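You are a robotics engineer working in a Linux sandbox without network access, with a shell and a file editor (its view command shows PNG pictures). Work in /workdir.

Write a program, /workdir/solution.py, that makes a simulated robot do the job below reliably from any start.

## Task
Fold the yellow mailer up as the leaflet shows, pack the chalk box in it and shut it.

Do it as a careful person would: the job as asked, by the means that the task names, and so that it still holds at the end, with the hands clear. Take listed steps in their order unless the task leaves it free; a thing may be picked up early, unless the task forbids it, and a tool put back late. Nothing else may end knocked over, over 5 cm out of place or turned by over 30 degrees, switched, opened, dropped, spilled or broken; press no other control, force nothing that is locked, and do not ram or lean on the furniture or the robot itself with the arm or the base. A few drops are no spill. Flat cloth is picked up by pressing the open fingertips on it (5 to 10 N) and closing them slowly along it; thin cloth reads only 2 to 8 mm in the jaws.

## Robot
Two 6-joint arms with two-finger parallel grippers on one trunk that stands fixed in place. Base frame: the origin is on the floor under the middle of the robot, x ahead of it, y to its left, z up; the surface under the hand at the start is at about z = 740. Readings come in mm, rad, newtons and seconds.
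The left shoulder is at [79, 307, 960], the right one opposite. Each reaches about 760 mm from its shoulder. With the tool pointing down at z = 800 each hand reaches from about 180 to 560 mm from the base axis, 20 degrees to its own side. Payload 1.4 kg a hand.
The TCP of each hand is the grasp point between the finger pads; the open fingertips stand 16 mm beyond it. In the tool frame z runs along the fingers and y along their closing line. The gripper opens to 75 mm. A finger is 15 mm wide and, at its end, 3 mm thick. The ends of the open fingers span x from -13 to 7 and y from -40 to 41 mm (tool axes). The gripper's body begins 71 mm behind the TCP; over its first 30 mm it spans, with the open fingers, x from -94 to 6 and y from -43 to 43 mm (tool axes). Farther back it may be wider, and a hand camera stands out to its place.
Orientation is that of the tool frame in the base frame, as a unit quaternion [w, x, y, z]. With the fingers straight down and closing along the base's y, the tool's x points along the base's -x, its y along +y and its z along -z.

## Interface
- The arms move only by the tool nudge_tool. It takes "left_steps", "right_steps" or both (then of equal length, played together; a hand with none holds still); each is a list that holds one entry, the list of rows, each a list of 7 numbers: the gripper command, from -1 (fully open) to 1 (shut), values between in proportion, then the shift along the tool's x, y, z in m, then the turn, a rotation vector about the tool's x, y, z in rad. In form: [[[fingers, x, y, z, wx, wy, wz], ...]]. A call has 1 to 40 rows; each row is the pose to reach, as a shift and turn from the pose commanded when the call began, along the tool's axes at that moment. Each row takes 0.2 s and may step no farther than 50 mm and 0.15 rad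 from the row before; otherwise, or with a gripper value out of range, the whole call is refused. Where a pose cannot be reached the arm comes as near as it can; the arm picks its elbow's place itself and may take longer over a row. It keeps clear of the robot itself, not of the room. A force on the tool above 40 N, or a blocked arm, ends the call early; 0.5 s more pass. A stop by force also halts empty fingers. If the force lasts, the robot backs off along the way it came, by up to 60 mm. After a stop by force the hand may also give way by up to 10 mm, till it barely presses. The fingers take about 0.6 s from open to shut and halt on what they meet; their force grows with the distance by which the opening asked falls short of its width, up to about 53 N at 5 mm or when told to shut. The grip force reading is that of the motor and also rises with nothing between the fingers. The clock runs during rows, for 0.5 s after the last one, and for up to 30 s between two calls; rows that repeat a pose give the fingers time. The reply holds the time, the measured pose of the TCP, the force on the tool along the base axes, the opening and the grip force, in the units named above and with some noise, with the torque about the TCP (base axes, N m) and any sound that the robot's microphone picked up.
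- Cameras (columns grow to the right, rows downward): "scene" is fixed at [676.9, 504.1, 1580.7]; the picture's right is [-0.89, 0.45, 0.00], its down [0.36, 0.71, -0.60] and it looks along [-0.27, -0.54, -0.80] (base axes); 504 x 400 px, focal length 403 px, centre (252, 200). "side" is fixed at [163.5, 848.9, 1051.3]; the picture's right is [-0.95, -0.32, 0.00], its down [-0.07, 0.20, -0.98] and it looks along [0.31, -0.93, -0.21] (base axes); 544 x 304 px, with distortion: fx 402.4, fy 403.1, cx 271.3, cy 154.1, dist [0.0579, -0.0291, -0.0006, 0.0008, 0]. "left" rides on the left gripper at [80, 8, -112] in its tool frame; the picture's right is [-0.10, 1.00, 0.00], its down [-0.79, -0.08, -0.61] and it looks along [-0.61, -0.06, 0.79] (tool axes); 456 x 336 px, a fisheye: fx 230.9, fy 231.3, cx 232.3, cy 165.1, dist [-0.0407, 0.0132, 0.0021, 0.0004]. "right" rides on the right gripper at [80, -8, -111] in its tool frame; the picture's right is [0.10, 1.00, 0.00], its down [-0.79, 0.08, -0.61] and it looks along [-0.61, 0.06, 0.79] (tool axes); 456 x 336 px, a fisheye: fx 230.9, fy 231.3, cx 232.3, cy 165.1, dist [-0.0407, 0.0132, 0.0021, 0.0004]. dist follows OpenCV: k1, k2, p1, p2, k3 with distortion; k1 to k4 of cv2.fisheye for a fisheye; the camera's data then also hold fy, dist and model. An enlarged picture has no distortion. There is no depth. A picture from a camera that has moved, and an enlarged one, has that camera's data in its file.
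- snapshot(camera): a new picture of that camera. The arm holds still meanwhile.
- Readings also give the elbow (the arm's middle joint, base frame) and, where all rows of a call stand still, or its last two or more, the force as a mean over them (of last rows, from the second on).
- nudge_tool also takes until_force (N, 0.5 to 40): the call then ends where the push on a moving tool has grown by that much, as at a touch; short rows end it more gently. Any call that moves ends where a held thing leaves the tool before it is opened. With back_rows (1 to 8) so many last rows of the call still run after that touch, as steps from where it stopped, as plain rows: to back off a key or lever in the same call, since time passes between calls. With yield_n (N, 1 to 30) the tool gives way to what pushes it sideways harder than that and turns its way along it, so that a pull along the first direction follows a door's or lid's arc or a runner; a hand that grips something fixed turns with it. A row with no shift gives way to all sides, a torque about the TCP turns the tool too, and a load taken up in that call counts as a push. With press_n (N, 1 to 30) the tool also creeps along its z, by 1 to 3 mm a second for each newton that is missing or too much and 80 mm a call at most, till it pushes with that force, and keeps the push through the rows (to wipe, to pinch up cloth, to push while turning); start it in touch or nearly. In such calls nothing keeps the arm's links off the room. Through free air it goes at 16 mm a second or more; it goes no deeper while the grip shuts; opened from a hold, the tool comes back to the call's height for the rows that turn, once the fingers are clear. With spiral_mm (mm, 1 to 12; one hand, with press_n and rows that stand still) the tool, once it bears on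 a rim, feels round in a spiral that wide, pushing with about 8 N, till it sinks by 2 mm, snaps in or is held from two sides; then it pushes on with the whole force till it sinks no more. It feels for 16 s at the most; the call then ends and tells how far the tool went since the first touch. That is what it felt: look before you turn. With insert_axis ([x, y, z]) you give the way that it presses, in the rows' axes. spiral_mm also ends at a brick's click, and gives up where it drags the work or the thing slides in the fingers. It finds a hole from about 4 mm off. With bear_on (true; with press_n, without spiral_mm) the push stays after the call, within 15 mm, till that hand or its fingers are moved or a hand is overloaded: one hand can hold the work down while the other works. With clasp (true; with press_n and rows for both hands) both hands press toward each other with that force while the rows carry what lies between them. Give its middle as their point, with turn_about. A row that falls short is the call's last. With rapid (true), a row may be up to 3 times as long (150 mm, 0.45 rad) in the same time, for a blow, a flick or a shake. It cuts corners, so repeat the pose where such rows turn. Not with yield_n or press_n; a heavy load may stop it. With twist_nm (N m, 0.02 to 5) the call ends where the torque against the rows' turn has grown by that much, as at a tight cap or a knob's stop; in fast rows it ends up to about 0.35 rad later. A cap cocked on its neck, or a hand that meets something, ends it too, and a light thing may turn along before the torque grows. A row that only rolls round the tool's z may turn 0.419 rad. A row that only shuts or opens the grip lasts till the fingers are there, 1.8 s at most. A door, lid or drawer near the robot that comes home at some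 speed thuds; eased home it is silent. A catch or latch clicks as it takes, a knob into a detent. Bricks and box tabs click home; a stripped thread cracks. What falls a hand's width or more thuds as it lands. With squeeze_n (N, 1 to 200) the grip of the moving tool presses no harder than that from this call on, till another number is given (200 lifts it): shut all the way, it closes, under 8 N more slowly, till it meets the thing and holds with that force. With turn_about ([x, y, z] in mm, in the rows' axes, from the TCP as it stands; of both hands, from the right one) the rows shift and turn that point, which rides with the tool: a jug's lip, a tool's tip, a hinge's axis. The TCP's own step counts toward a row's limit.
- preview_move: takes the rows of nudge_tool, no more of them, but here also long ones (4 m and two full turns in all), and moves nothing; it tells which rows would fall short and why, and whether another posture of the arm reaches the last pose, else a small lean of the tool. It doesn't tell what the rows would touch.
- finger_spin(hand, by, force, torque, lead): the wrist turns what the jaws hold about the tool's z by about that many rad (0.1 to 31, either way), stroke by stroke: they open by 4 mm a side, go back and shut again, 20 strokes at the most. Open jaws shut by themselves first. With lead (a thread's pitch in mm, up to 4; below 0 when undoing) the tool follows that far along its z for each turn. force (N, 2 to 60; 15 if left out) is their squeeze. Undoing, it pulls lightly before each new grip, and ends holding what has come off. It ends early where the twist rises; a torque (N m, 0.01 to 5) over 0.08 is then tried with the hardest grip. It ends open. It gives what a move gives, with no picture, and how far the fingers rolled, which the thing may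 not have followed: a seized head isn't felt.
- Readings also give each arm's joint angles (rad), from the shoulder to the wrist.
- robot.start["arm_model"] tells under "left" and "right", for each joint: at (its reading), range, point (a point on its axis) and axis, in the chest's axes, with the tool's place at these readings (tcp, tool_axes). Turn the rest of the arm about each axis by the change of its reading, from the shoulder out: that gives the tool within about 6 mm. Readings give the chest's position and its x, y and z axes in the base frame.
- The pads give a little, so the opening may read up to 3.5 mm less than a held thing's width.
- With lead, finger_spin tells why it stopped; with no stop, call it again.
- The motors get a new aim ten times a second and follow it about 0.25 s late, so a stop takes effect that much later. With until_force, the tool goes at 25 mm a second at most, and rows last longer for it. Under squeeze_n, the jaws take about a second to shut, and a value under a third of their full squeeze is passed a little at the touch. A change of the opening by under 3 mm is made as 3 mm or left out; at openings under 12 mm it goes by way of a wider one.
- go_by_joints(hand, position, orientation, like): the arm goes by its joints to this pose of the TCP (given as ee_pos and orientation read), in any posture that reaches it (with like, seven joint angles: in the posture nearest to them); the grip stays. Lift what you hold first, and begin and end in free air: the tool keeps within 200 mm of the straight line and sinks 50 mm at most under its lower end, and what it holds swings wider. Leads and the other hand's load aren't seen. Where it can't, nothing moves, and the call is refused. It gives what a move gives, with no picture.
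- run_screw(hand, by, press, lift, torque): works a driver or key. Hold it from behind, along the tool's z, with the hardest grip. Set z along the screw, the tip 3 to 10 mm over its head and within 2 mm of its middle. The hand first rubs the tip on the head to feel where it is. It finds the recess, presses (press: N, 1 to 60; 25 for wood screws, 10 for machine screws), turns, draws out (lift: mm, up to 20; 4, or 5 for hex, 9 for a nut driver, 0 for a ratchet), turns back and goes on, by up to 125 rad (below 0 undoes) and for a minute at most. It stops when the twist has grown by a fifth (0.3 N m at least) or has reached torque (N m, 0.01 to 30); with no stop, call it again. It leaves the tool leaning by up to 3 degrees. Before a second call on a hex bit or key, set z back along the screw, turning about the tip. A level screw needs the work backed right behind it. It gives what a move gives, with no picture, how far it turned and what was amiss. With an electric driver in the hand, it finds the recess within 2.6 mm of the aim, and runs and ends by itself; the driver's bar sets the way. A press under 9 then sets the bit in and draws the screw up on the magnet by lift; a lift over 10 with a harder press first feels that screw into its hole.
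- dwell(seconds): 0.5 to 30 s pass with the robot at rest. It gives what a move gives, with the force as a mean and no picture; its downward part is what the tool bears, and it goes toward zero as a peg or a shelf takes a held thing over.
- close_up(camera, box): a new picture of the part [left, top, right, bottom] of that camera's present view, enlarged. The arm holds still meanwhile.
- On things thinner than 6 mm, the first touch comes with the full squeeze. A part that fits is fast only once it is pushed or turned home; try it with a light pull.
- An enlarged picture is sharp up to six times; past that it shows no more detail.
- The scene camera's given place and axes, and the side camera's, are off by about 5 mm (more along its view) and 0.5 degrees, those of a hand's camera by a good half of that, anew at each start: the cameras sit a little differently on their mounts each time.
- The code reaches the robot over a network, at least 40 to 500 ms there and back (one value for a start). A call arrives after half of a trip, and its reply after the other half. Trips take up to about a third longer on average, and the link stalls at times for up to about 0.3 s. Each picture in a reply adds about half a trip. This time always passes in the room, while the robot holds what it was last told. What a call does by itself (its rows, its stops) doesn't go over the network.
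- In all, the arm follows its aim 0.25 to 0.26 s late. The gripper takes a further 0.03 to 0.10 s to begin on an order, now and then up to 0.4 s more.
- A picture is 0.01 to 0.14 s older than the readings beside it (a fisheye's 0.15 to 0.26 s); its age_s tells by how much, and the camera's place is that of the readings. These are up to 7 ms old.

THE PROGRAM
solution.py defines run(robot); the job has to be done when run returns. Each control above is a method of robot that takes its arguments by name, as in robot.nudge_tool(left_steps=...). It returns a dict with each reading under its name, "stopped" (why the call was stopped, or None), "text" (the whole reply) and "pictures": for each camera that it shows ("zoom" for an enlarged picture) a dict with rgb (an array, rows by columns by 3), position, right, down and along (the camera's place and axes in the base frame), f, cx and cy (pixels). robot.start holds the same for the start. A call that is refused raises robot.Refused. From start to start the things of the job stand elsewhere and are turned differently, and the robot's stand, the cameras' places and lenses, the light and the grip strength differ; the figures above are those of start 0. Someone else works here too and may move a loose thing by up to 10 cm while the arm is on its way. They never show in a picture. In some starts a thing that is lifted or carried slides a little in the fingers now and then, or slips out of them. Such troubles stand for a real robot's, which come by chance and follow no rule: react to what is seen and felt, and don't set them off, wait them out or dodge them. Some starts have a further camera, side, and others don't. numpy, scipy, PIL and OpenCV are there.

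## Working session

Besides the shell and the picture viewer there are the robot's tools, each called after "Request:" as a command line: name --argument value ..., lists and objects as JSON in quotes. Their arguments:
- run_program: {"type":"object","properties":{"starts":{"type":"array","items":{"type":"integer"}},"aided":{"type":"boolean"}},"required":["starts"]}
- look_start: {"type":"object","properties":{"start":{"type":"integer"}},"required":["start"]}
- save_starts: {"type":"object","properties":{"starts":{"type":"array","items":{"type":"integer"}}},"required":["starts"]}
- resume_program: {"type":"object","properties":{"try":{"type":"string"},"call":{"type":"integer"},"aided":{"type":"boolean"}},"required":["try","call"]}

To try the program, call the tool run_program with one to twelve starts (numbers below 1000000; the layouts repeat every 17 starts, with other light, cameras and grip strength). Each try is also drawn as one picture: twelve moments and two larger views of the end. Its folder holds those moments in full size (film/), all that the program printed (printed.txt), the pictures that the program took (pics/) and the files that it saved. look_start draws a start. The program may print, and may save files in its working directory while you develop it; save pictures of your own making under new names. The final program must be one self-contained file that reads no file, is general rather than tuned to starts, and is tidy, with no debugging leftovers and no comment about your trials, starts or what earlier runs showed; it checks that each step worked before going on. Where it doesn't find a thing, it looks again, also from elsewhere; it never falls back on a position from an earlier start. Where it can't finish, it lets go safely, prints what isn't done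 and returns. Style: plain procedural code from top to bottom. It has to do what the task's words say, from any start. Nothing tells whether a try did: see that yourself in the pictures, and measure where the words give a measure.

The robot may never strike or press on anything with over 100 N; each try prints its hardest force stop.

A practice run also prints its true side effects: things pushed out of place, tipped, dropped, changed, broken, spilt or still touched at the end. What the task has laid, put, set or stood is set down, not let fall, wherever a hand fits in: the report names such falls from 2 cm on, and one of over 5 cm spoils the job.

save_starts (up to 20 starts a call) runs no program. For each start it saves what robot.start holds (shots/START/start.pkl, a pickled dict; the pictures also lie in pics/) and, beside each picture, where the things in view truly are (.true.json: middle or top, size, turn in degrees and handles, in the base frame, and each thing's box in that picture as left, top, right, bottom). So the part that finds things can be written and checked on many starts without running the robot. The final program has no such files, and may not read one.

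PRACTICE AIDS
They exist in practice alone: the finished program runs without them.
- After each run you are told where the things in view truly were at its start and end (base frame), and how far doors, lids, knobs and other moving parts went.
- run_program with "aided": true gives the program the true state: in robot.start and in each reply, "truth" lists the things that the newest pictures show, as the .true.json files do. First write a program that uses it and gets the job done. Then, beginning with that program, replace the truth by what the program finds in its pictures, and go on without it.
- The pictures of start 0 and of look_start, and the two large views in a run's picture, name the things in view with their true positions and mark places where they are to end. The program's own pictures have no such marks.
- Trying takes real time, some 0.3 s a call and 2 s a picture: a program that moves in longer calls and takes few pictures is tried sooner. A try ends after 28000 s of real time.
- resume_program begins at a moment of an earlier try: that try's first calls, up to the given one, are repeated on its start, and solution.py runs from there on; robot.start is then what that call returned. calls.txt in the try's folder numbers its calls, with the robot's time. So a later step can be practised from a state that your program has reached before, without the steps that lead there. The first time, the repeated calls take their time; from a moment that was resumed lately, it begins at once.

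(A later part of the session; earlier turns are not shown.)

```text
truly, at the end (base frame, mm): yellow mailer middle [398.0, 9.0, 741.0], turned -88.0 degrees; chalk box middle [401.0, -6.0, 754.0], turned 93.0 degrees; yellow mailer inside top [402.0, 9.0, 742.0], turned -88.0 degrees; tennis ball middle [475.0, 411.0, 773.0], turned 74.0 degrees; yellow mailer left wall top middle [394.0, 102.0, 793.0], turned to 90.3 degrees (shut 90.0, open 0.0); yellow mailer left front ear middle [362.0, 101.0, 766.0], turned to 89.5 degrees (shut 90.0, open 0.0); yellow mailer right wall top middle [402.0, -85.0, 793.0], turned to 94.6 degrees (shut 90.0, open 0.0); yellow mailer left outer wall middle [394.0, 105.0, 767.0], turned to 89.5 degrees (shut 90.0, open 0.0); yellow mailer right front ear middle [370.0, -86.0, 766.0], turned to 89.5 degrees (shut 90.0, open 0.0); yellow mailer left lid wing middle [393.0, 95.0, 772.0], turned to 92.4 degrees (shut 90.0, open 0.0); yellow mailer left inner wall middle [394.0, 99.0, 767.0], turned to 88.9 degrees (shut 90.0, open 0.0); yellow mailer right outer wall middle [402.0, -87.0, 767.0], turned to 89.5 degrees (shut 90.0, open 0.0); yellow mailer right lid wing middle [400.0, -78.0, 772.0], turned to 91.6 degrees (shut 90.0, open 0.0); yellow mailer left back ear middle [425.0, 104.0, 765.0], turned to 89.5 degrees (shut 90.0, open 0.0); yellow mailer right inner wall middle [402.0, -82.0, 767.0], turned to 84.6 degrees (shut 90.0, open 0.0); yellow mailer right back ear middle [433.0, -84.0, 765.0], turned to 89.5 degrees (shut 90.0, open 0.0)
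truly, parts that move: yellow mailer left back ear turns from 90 (shut) to 0 (open) degrees: 0 at the start, -24.8 to 148.3 on the way, 89.5 at the end; yellow mailer left outer wall turns from 90 (shut) to 0 (open) degrees: 0 at the start, -0.2 to 90.5 on the way, 89.5 at the end; yellow mailer left wall top turns from 90 (shut) to 0 (open) degrees: 0 at the start, -1.5 to 102.7 on the way, 90.3 at the end; yellow mailer back wall turns from 90 (shut) to 0 (open) degrees: -0 at the start, -0.2 to 150.5 on the way, 91.4 at the end; yellow mailer right inner wall turns from 90 (shut) to 0 (open) degrees: 0 at the start, -0.5 to 108.4 on the way, 84.6 at the end; yellow mailer left inner wall turns from 90 (shut) to 0 (open) degrees: 0 at the start, -0.3 to 108.8 on the way, 88.9 at the end; yellow mailer right wall top turns from 90 (shut) to 0 (open) degrees: 0 at the start, -4.2 to 100.3 on the way, 94.6 at the end; yellow mailer left lid wing turns from 90 (shut) to 0 (open) degrees: 0 at the start, 0 to 172.1 on the way, 92.4 at the end
The chalk box is packed and the mailer is shut.

start 422: the program ran to its end; ended at 1539 s after 652 calls; force stops 0; side effects: none; picture: runs/075_start422/film.png
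truly, at the start (base frame, mm): yellow mailer middle [439.0, 271.0, 741.0], turned -111.0 degrees; chalk box middle [644.0, -101.0, 752.0], turned 151.0 degrees; yellow mailer inside top [443.0, 270.0, 742.0], turned -111.0 degrees; yellow mailer front wall middle [363.0, 300.0, 741.0], turned to 0.0 degrees (shut 90.0, open 0.0); yellow mailer right front ear middle [322.0, 189.0, 741.0], turned to -0.0 degrees (shut 90.0, open 0.0); yellow mailer left front ear middle [405.0, 410.0, 741.0], turned to -0.0 degrees (shut 90.0, open 0.0); yellow mailer right outer wall middle [396.0, 157.0, 741.0], turned to 0.0 degrees (shut 90.0, open 0.0); yellow mailer right wall top middle [386.0, 131.0, 741.0], turned to 0.0 degrees (shut 90.0, open 0.0); yellow mailer right inner wall middle [377.0, 105.0, 741.0], turned to 0.0 degrees (shut 90.0, open 0.0); yellow mailer left outer wall middle [482.0, 386.0, 741.0], turned to 0.0 degrees (shut 90.0, open 0.0); yellow mailer left wall top middle [492.0, 412.0, 741.0], turned to 0.0 degrees (shut 90.0, open 0.0); yellow mailer back wall middle [516.0, 242.0, 741.0], turned to -0.0 degrees (shut 90.0, open 0.0); yellow mailer right back ear middle [473.0, 133.0, 741.0], turned to 0.0 degrees (shut 90.0, open 0.0); yellow mailer left inner wall middle [502.0, 438.0, 741.0], turned to 0.0 degrees (shut 90.0, open 0.0); yellow mailer left back ear middle [556.0, 353.0, 741.0], turned to 0.0 degrees (shut 90.0, open 0.0); yellow mailer lid middle [592.0, 214.0, 741.0], turned to -0.0 degrees (shut 90.0, open 0.0)
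truly, at the end (base frame, mm): yellow mailer middle [420.0, 8.0, 741.0], turned -90.0 degrees; chalk box middle [420.0, -8.0, 754.0], turned -90.0 degrees; yellow mailer inside top [424.0, 8.0, 742.0], turned -90.0 degrees; yellow mailer left wall top middle [421.0, 102.0, 793.0], turned to 90.3 degrees (shut 90.0, open 0.0); yellow mailer right wall top middle [420.0, -85.0, 793.0], turned to 89.7 degrees (shut 90.0, open 0.0); yellow mailer left front ear middle [389.0, 102.0, 766.0], turned to 89.5 degrees (shut 90.0, open 0.0); yellow mailer left outer wall middle [421.0, 104.0, 767.0], turned to 89.5 degrees (shut 90.0, open 0.0); yellow mailer right front ear middle [388.0, -85.0, 766.0], turned to 89.5 degrees (shut 90.0, open 0.0); yellow mailer left inner wall middle [421.0, 99.0, 767.0], turned to 88.9 degrees (shut 90.0, open 0.0); yellow mailer left lid wing middle [419.0, 92.0, 772.0], turned to 101.0 degrees (shut 90.0, open 0.0); yellow mailer right outer wall middle [420.0, -88.0, 767.0], turned to 89.5 degrees (shut 90.0, open 0.0); yellow mailer right inner wall middle [420.0, -82.0, 768.0], turned to 89.5 degrees (shut 90.0, open 0.0); yellow mailer right lid wing middle [418.0, -75.0, 772.0], turned to 101.0 degrees (shut 90.0, open 0.0); yellow mailer left back ear middle [452.0, 102.0, 765.0], turned to 89.5 degrees (shut 90.0, open 0.0); yellow mailer right back ear middle [451.0, -85.0, 765.0], turned to 89.5 degrees (shut 90.0, open 0.0); yellow mailer front wall middle [364.0, 9.0, 767.0], turned to 89.1 degrees (shut 90.0, open 0.0)
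truly, parts that move: yellow mailer front wall turns from 90 (shut) to 0 (open) degrees: 0 at the start, -0.1 to 149.5 on the way, 89.1 at the end; yellow mailer right front ear turns from 90 (shut) to 0 (open) degrees: -0 at the start, -28.1 to 149.6 on the way, 89.5 at the end; yellow mailer left front ear turns from 90 (shut) to 0 (open) degrees: -0 at the start, -28.1 to 148 on the way, 89.5 at the end; yellow mailer right outer wall turns from 90 (shut) to 0 (open) degrees: 0 at the start, -0.2 to 90.5 on the way, 89.5 at the end; yellow mailer right wall top turns from 90 (shut) to 0 (open) degrees: 0 at the start, -0.8 to 100.3 on the way, 89.7 at the end; yellow mailer right inner wall turns from 90 (shut) to 0 (open) degrees: 0 at the start, 0 to 105.7 on the way, 89.5 at the end; yellow mailer left outer wall turns from 90 (shut) to 0 (open) degrees: 0 at the start, -0.2 to 90.5 on the way, 89.5 at the end; yellow mailer left wall top turns from 90 (shut) to 0 (open) degrees: 0 at the start, -1 to 100 on the way, 90.3 at the end
Trying again: the edge of the front panel has not come up
Trying again: the edge of the flap panel has not come up
The chalk box is packed and the mailer is shut.
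```

```bash
cd /workdir; ls runs/075_start423 runs/075_start423/film; for d in runs/075_*; do echo $d; cat $d/printed.txt; done
```

```text
runs/075_start423:
calls.txt
film
film.png
pics
printed.txt
solution.py

runs/075_start423/film:
00_0s.png
01_45s.png
02_97s.png
03_146s.png
04_243s.png
05_308s.png
06_431s.png
07_544s.png
08_758s.png
09_1047s.png
10_1168s.png
11_1334s.png
runs/075_start408
The chalk box is packed and the mailer is shut.
runs/075_start410
The chalk box is packed and the mailer is shut.
runs/075_start412
The chalk box is packed and the mailer is shut.
runs/075_start413
The chalk box is packed and the mailer is shut.
runs/075_start415
The chalk box is packed and the mailer is shut.
runs/075_start417
The chalk box is packed and the mailer is shut.
runs/075_start418
Trying again: the edge of the left inner panel has not come up
Trying again: the edge of the front panel has not come up
Trying again: the edge of the front panel has not come up
The chalk box is packed and the mailer is shut.
runs/075_start419
Trying again: the edge of the front panel has not come up
The chalk box is packed and the mailer is shut.
runs/075_start421
The chalk box is packed and the mailer is shut.
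runs/075_start422
Trying again: the edge of the front panel has not come up
Trying again: the edge of the flap panel has not come up
The chalk box is packed and the mailer is shut.
runs/075_start423
The chalk box is packed and the mailer is shut.
runs/075_start424
The chalk box is packed and the mailer is shut.
```

View /workdir/runs/075_start423/film.png

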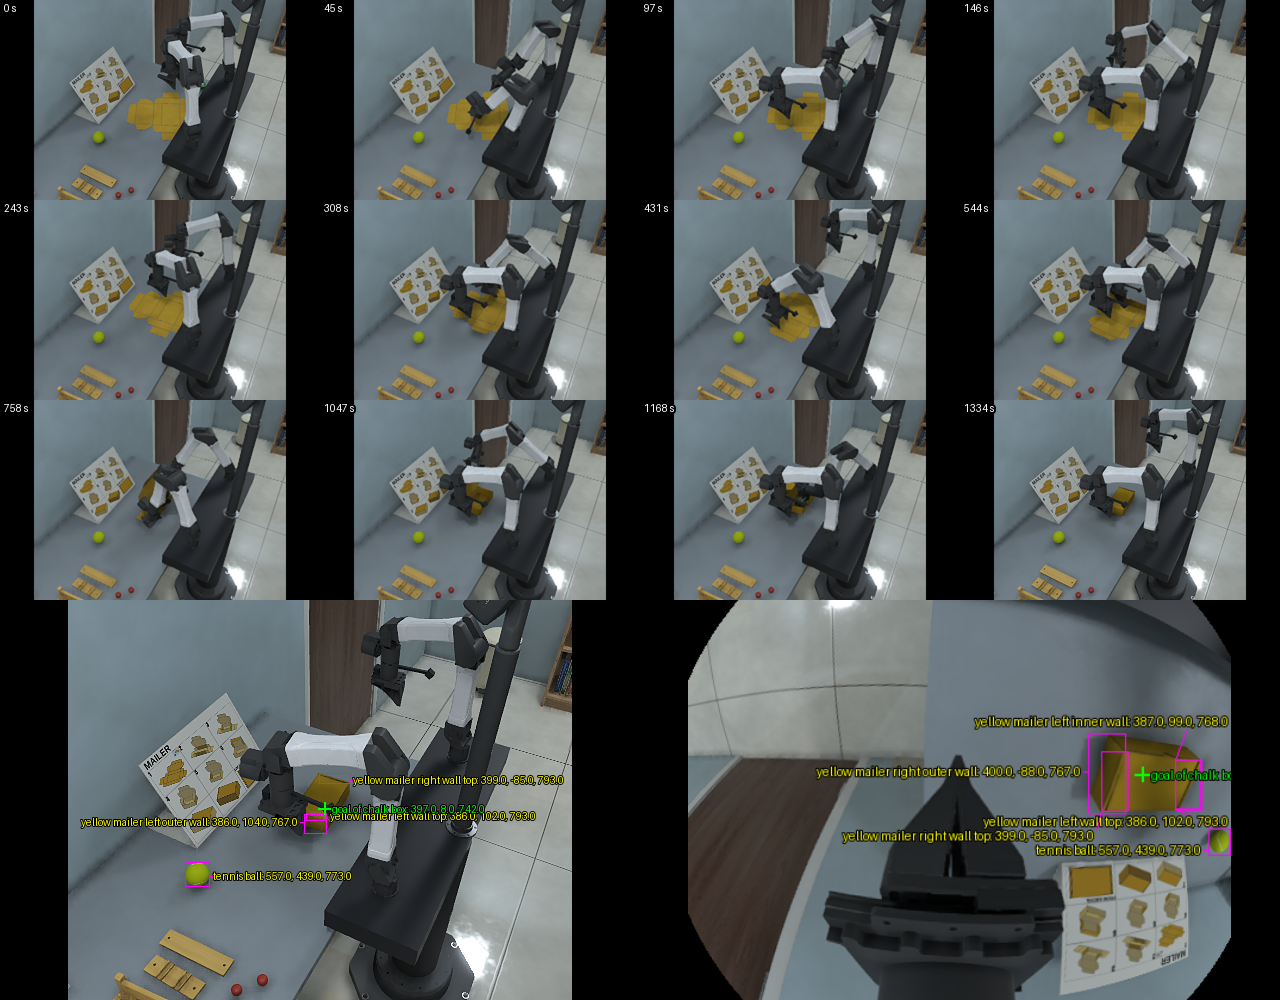

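```bash
cd /workdir; for d in runs/075_*; do echo $d $(ls $d/pics/*.png | tail -4 | xargs -n1 basename); done; tail -3 runs/075_start423/calls.txt | cut -c1-400; sed -n '/^def shut_lid/,$p' solution.py | tail -130
```

```text
runs/075_start408 612_zoom.png 637_left.png 638_right.png 639_zoom.png
runs/075_start410 597_zoom.png 622_left.png 623_right.png 624_zoom.png
runs/075_start412 618_zoom.png 643_left.png 644_right.png 645_zoom.png
runs/075_start413 609_zoom.png 634_left.png 635_right.png 636_zoom.png
runs/075_start415 601_zoom.png 626_left.png 627_right.png 628_zoom.png
runs/075_start417 595_zoom.png 620_left.png 621_right.png 622_zoom.png
runs/075_start418 675_zoom.png 700_left.png 701_right.png 702_zoom.png
runs/075_start419 640_zoom.png 664_left.png 665_right.png 666_zoom.png
runs/075_start421 601_zoom.png 626_left.png 627_right.png 628_zoom.png
runs/075_start422 679_zoom.png 704_left.png 705_right.png 706_zoom.png
runs/075_start423 606_zoom.png 631_left.png 632_right.png 633_zoom.png
runs/075_start424 602_zoom.png 627_left.png 628_right.png 629_zoom.png
580 1322.5 s snapshot
581 1322.7 s close_up
582 1334.0 s nudge_tool
def shut_lid(h='right'):
    """Tuck the flap in, unless it already holds the lid down, and press the lid home."""
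    if S.angles['lid'] < 86:
        S.bending = ['lid', 'flap']
        if S.angles['lid'] < 68:
            tuck_flap(h)
        else:
            park(OTHER[h])
            travel({h: on_lid(h, S.angles['lid'], off=45)}, {h: 72})
            move({h: on_lid(h, S.angles['lid'], off=8)})
        for lid, force in ((84, 4), (92, 6), (93, 12)):
            move({h: on_lid(h, lid, force)}, step=6)
        wait(10)
        move({h: [on_lid(h, 93), on_lid(h, 93, off=110)]}, step=10)
        S.angles.update(lid=90, flap=89)
        wait(10)
        look()
    need(S.angles['lid'] >= 86, 'the lid has not stayed shut')


# ---------------------------------------------------------------- the job

TRIES = 7  # for each step


def begin(robot):
    S.robot, S.reading, S.arm_model = robot, robot.start, robot.start['arm_model']
    S.rest_chain = {h: chain(h, S.arm_model[h]['at']) for h in HANDS}
    S.errors, S.scene_error, S.surveys = dict.fromkeys(HANDS, USUAL_ERRORS), BASE, []
    S.aim, S.grip = {h: read_pose(h) for h in HANDS}, {h: opening(h) for h in HANDS}
    S.adrift, S.clicks = set(), 0
    S.mailer, S.angles, S.bending, S.chalk = on_table(370, 100, 0), dict(FLAT), (), None
    S.far = 595  # the table is free up to here, and as far as the blank reaches at first
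    S.scene = make_view('scene', robot.start['pictures']['scene'])


def let_go():
    """Come free of whatever the hands touch or hold."""
    low = [h for h in HANDS if clearance(hand(h), obstacles(), opening(h)) < 30]
    move({h: hand(h) for h in HANDS}, hold=0)
    pinching = {h: min(75, opening(h) + 25) for h in HANDS if opening(h) > S.grip[h] + 0.6}
    if pinching:
        move(grips=pinching, hold=2, squeeze_n=200)
    if low:
        withdraw(*low)


def insist(step, *args):
    """Do a step; after a setback let go, look at everything again and try anew."""
    for S.setbacks in range(TRIES):
        try:
            return step(*args)
        except (Setback, S.robot.Refused) as trouble:
            with suppress(Setback, S.robot.Refused):
                let_go()
                look()
            need(S.setbacks < TRIES - 1, str(trouble))
            print('Trying again:', str(trouble)[:90])


def get_bearings():
    S.angles = dict(FLAT)
    find_blank()
    calibrate()
    align_scene_camera()
    S.first_spot = on_table(np.clip(S.mailer[0, 3] - 30, 310, 345), 35, 4)


def prepare_blank():
    """Bring the blank before the robot, and learn the errors of arms and cameras there as well."""
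    S.angles = dict(FLAT)
    bring_blank(S.first_spot)
    calibrate()
    align_scene_camera()


def run(robot):
    begin(robot)
    try:
        insist(get_bearings)
        insist(set_chalk_aside)
        insist(prepare_blank)
        for h in HANDS:
            insist(raise_side_edge, h)
        insist(raise_front_edge)
        insist(raise_flap_edge)
        insist(fold_front_wall)
        insist(fold_back_wall)
        for h in HANDS:
            insist(fold_ears, h)
        for h in HANDS:
            insist(fold_side_wall, h)
            insist(press_tabs_home, h)
        insist(pack_chalk)
        insist(crease_wings)
        insist(crease_flap)
        insist(flatten_wings)
        insist(lower_lid)
        insist(shut_lid)
        print('The chalk box is packed and the mailer is shut.')
    except Setback as trouble:
        print('The job is not done:', trouble)
    with suppress(Setback, robot.Refused):
        park(*HANDS)
```

```bash
cd /workdir; python - <<'E'
import glob
from PIL import Image, ImageDraw
ds=sorted(glob.glob('runs/075_*'))
for part in range(2):
    W=Image.new('RGB',(3*456,4*336))
    for i,d in enumerate(ds[part*6:part*6+6]):
        for j,c in enumerate(('left','right')):
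            f=sorted(glob.glob(d+'/pics/*_%s.png'%c))[-1]
            im=Image.open(f).convert('RGB').resize((456,336))
            ImageDraw.Draw(im).text((4,4),d[-3:]+' '+c,fill='red')
            W.paste(im,((i%3)*456,((i//3)*2+j)*336))
    W.save('end%d.png'%part)
W=Image.new('RGB',(4*380,3*330))
for i,d in enumerate(ds):
    f=sorted(glob.glob(d+'/pics/*_zoom.png'))[-1]
    im=Image.open(f).convert('RGB').resize((380,330))
    ImageDraw.Draw(im).text((4,4),d[-3:],fill='red')
    W.paste(im,((i%4)*380,(i//4)*330))
W.save('end2.png')
E
```

```text
(no output)
```

View /workdir/end0.png

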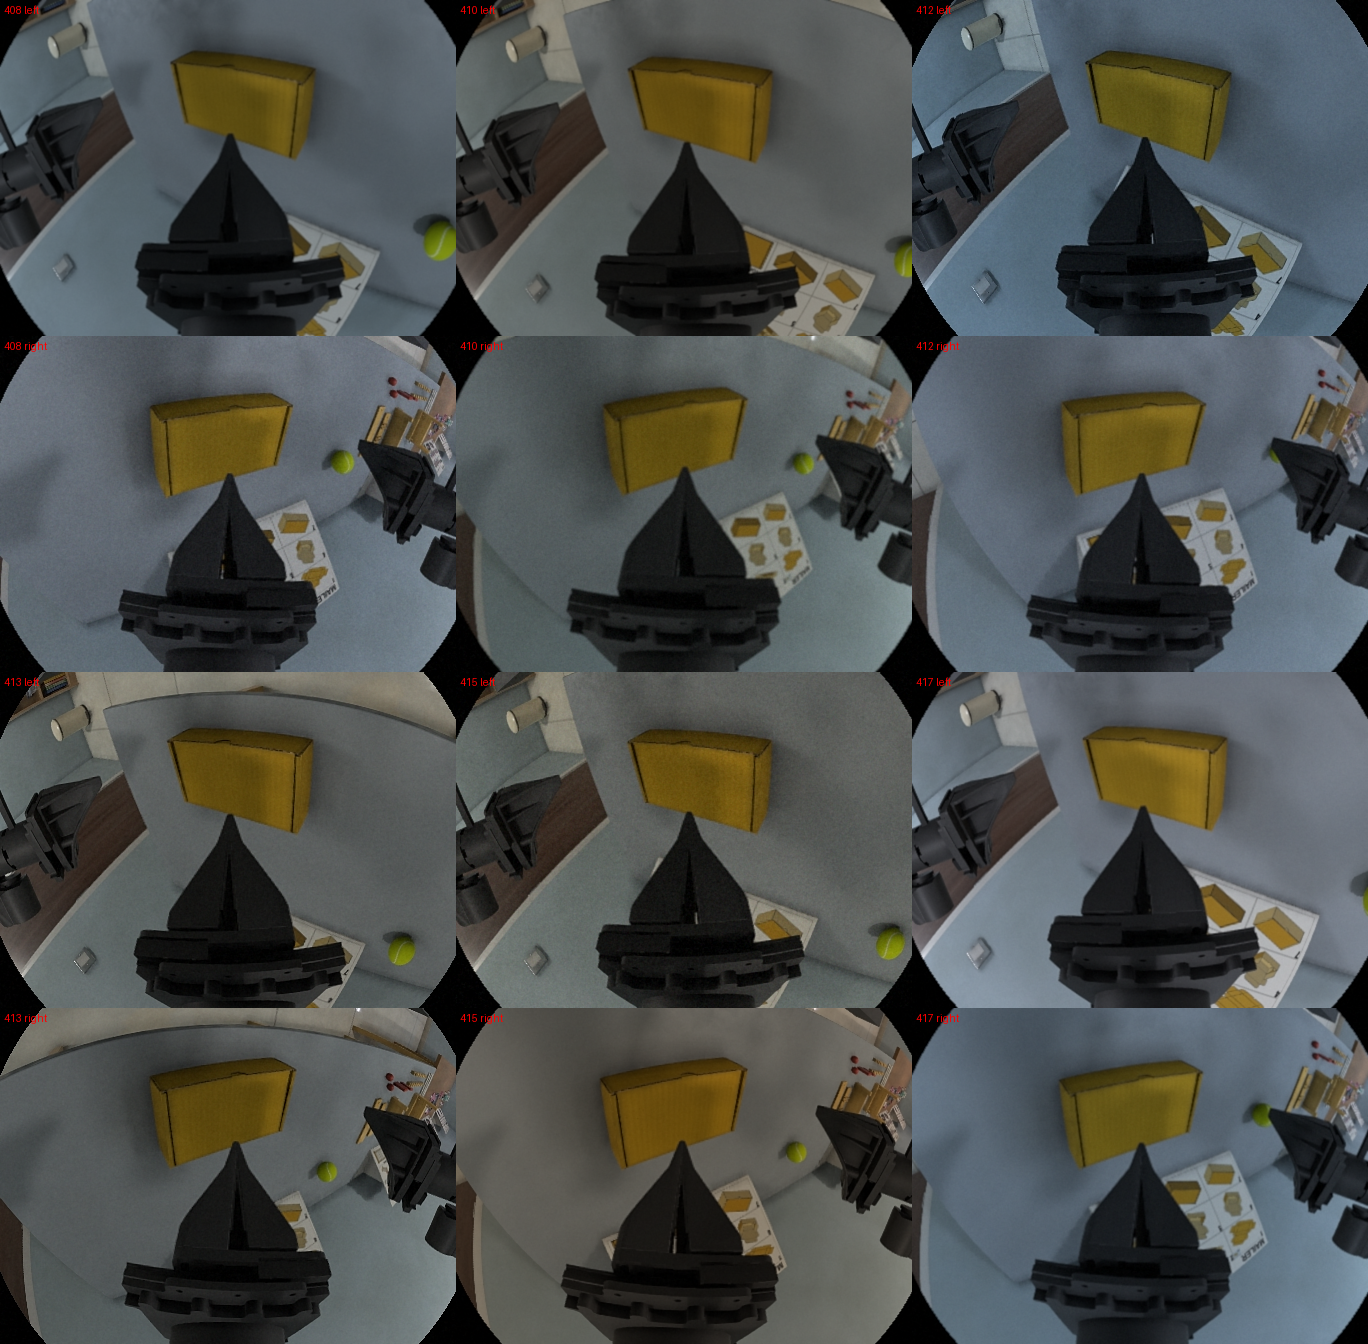

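View /workdir/end1.png

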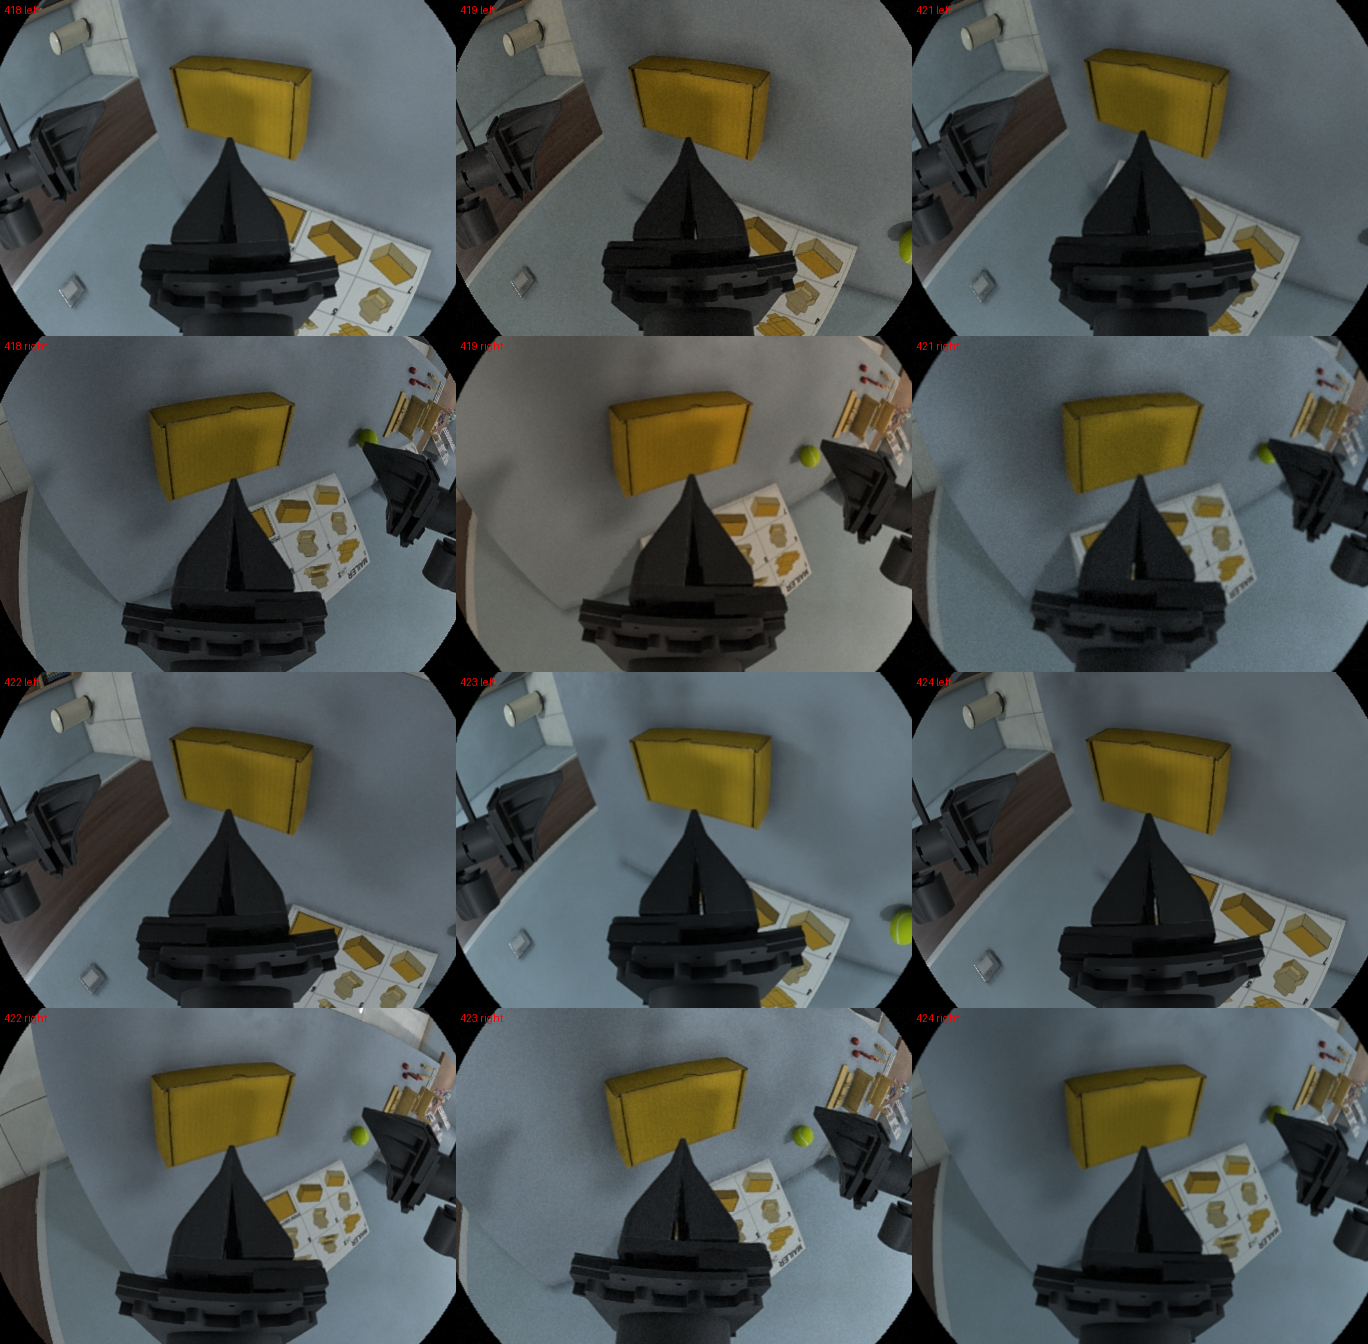

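View /workdir/end2.png

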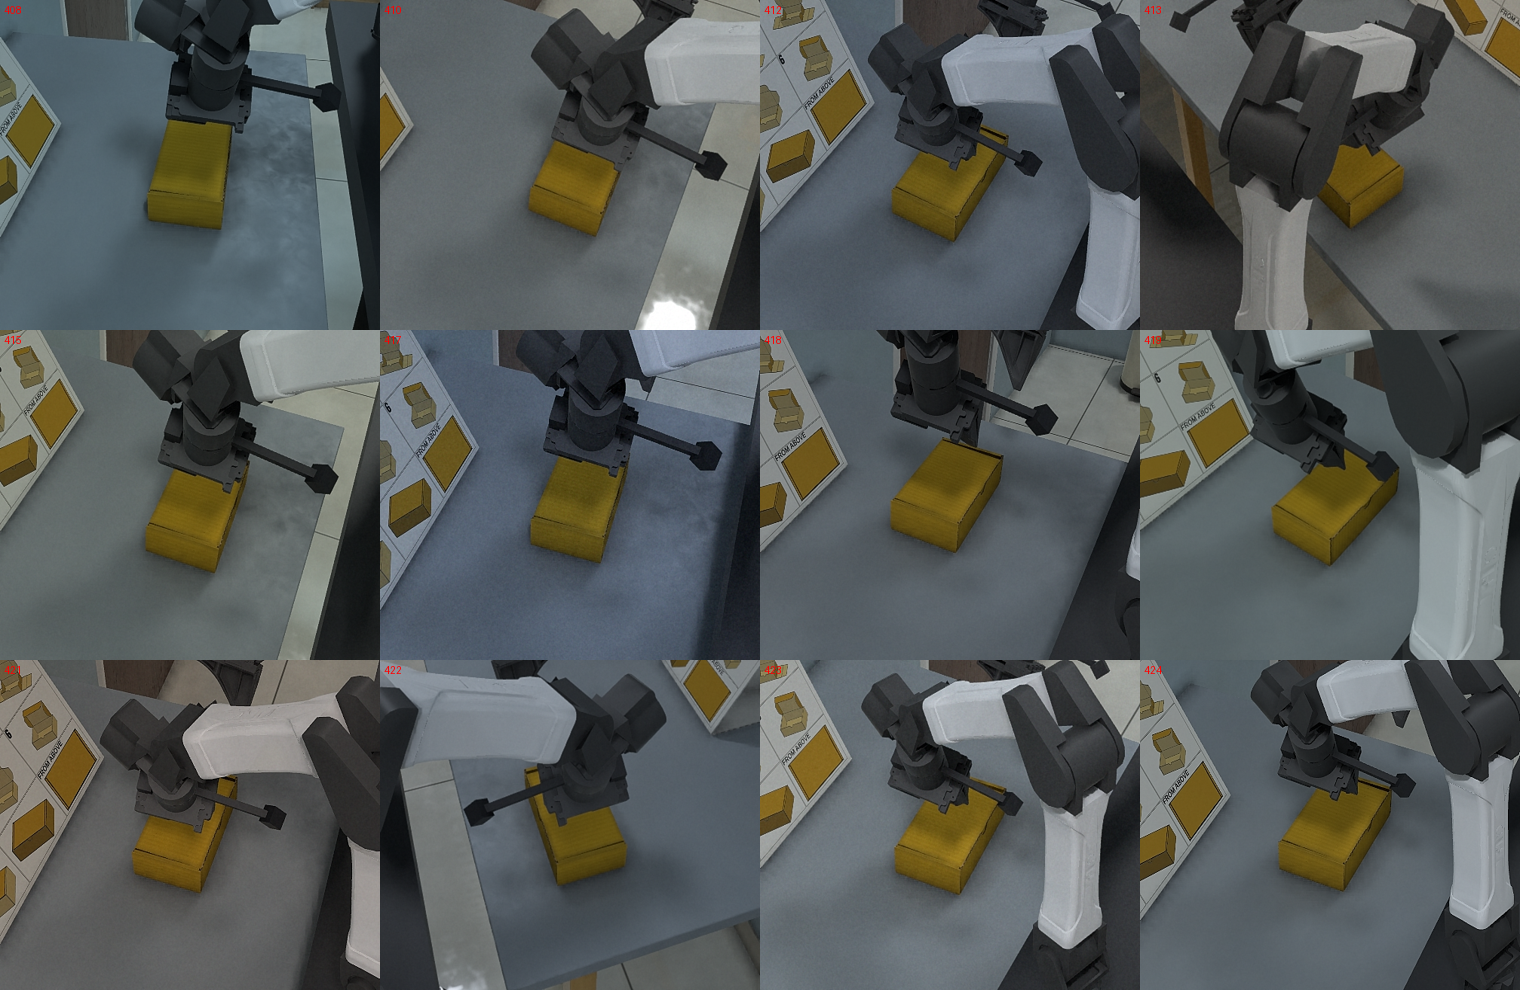

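```bash
cd /workdir; cmp solution.py sol_075.py && echo same; grep -nE '^(import|from) |open\(|print\(|truth|pickle|os\.' solution.py; echo; sed -n 1,60p solution.py; echo ......; grep -nE '#' solution.py | sed -e 's/^\([0-9]*\):.*# /\1: /' | tail -n +12 | cut -c1-130
```

```text
same
7:import re
8:from contextlib import suppress
9:from types import SimpleNamespace
11:import cv2
12:import numpy as np
13:from scipy.optimize import least_squares
14:from scipy.spatial import cKDTree
15:from scipy.spatial.transform import Rotation
1817:            print('Trying again:', str(trouble)[:90])
1859:        print('The chalk box is packed and the mailer is shut.')
1861:        print('The job is not done:', trouble)

"""Fold the mailer, pack the chalk box in it and shut it.

Lengths are in mm and angles in degrees; poses are 4 x 4 matrices in the base frame.
The mailer's frame sits in the middle of its floor: x toward the lid, y to the left, z up.
Card springs back, so every crease is bent well past the angle at which it is to stay.
"""
import re
from contextlib import suppress
from types import SimpleNamespace

import cv2
import numpy as np
from scipy.optimize import least_squares
from scipy.spatial import cKDTree
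from scipy.spatial.transform import Rotation

TABLE = 740.0
HANDS = ('left', 'right')
SIDE = {'left': 1, 'right': -1}
OTHER = {'left': 'right', 'right': 'left'}
UP = np.array([0.0, 0.0, 1.0])
BASE = np.eye(4)

S = SimpleNamespace()  # what is known at present about the robot, the mailer and the chalk box


class Setback(Exception):
    """A step did not go as it should."""


def need(ok, trouble):
    if not ok:
        raise Setback(trouble)


# ---------------------------------------------------------------- geometry

def cosd(a):
    return np.cos(np.radians(a))


def sind(a):
    return np.sin(np.radians(a))


def unit(v):
    v = np.asarray(v, float)
    return v / np.maximum(np.linalg.norm(v, axis=-1, keepdims=True), 1e-9)


def polar(radius, angle):
    """A point of the upright x-z plane."""
    return np.array([radius * cosd(angle), 0, radius * sind(angle)])


def steps(start, end, size):
    """Even steps of at most this size after start, up to end."""
    return np.linspace(start, end, max(1, int(np.ceil(abs(end - start) / size - 1e-6))) + 1)[1:]


......
493: thickness
607: ---------------------------------------------------------------- pictures
684: ---------------------------------------------------------------- fitting the panels to the pictures
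811: ---------------------------------------------------------------- finding the arms' errors from the flat blank
814: yaw, outward lean and lean to the front of the hands
919: ---------------------------------------------------------------- looking
921: For each new look: the hands' lean, how far and how much turned the mailer is sought, and how well it has to fit.
1037: ---------------------------------------------------------------- the chalk box
1039: clear of all the folding
1071: near the body, dragging is safer than a tight grip
1139: ---------------------------------------------------------------- moving the mailer
1141: with the lid to the left, each hand faces one of the long walls
1143: far enough from the robot's body for a hand to bear down hard
1230: ---------------------------------------------------------------- raising an edge off the table
1298: ---------------------------------------------------------------- the front and back walls
1300: from here a long wall springs back to upright
1399: Far out the low hand keeps close to the robot's body, and so off the things at the side of the table.
1434: ---------------------------------------------------------------- the ears
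1484: ---------------------------------------------------------------- the side walls
1569: ---------------------------------------------------------------- packing
1604: ---------------------------------------------------------------- the lid's wings
1700: ---------------------------------------------------------------- shutting
1780: ---------------------------------------------------------------- the job
1782: for each step
1792: the table is free up to here, and as far as the blank reaches at first
```

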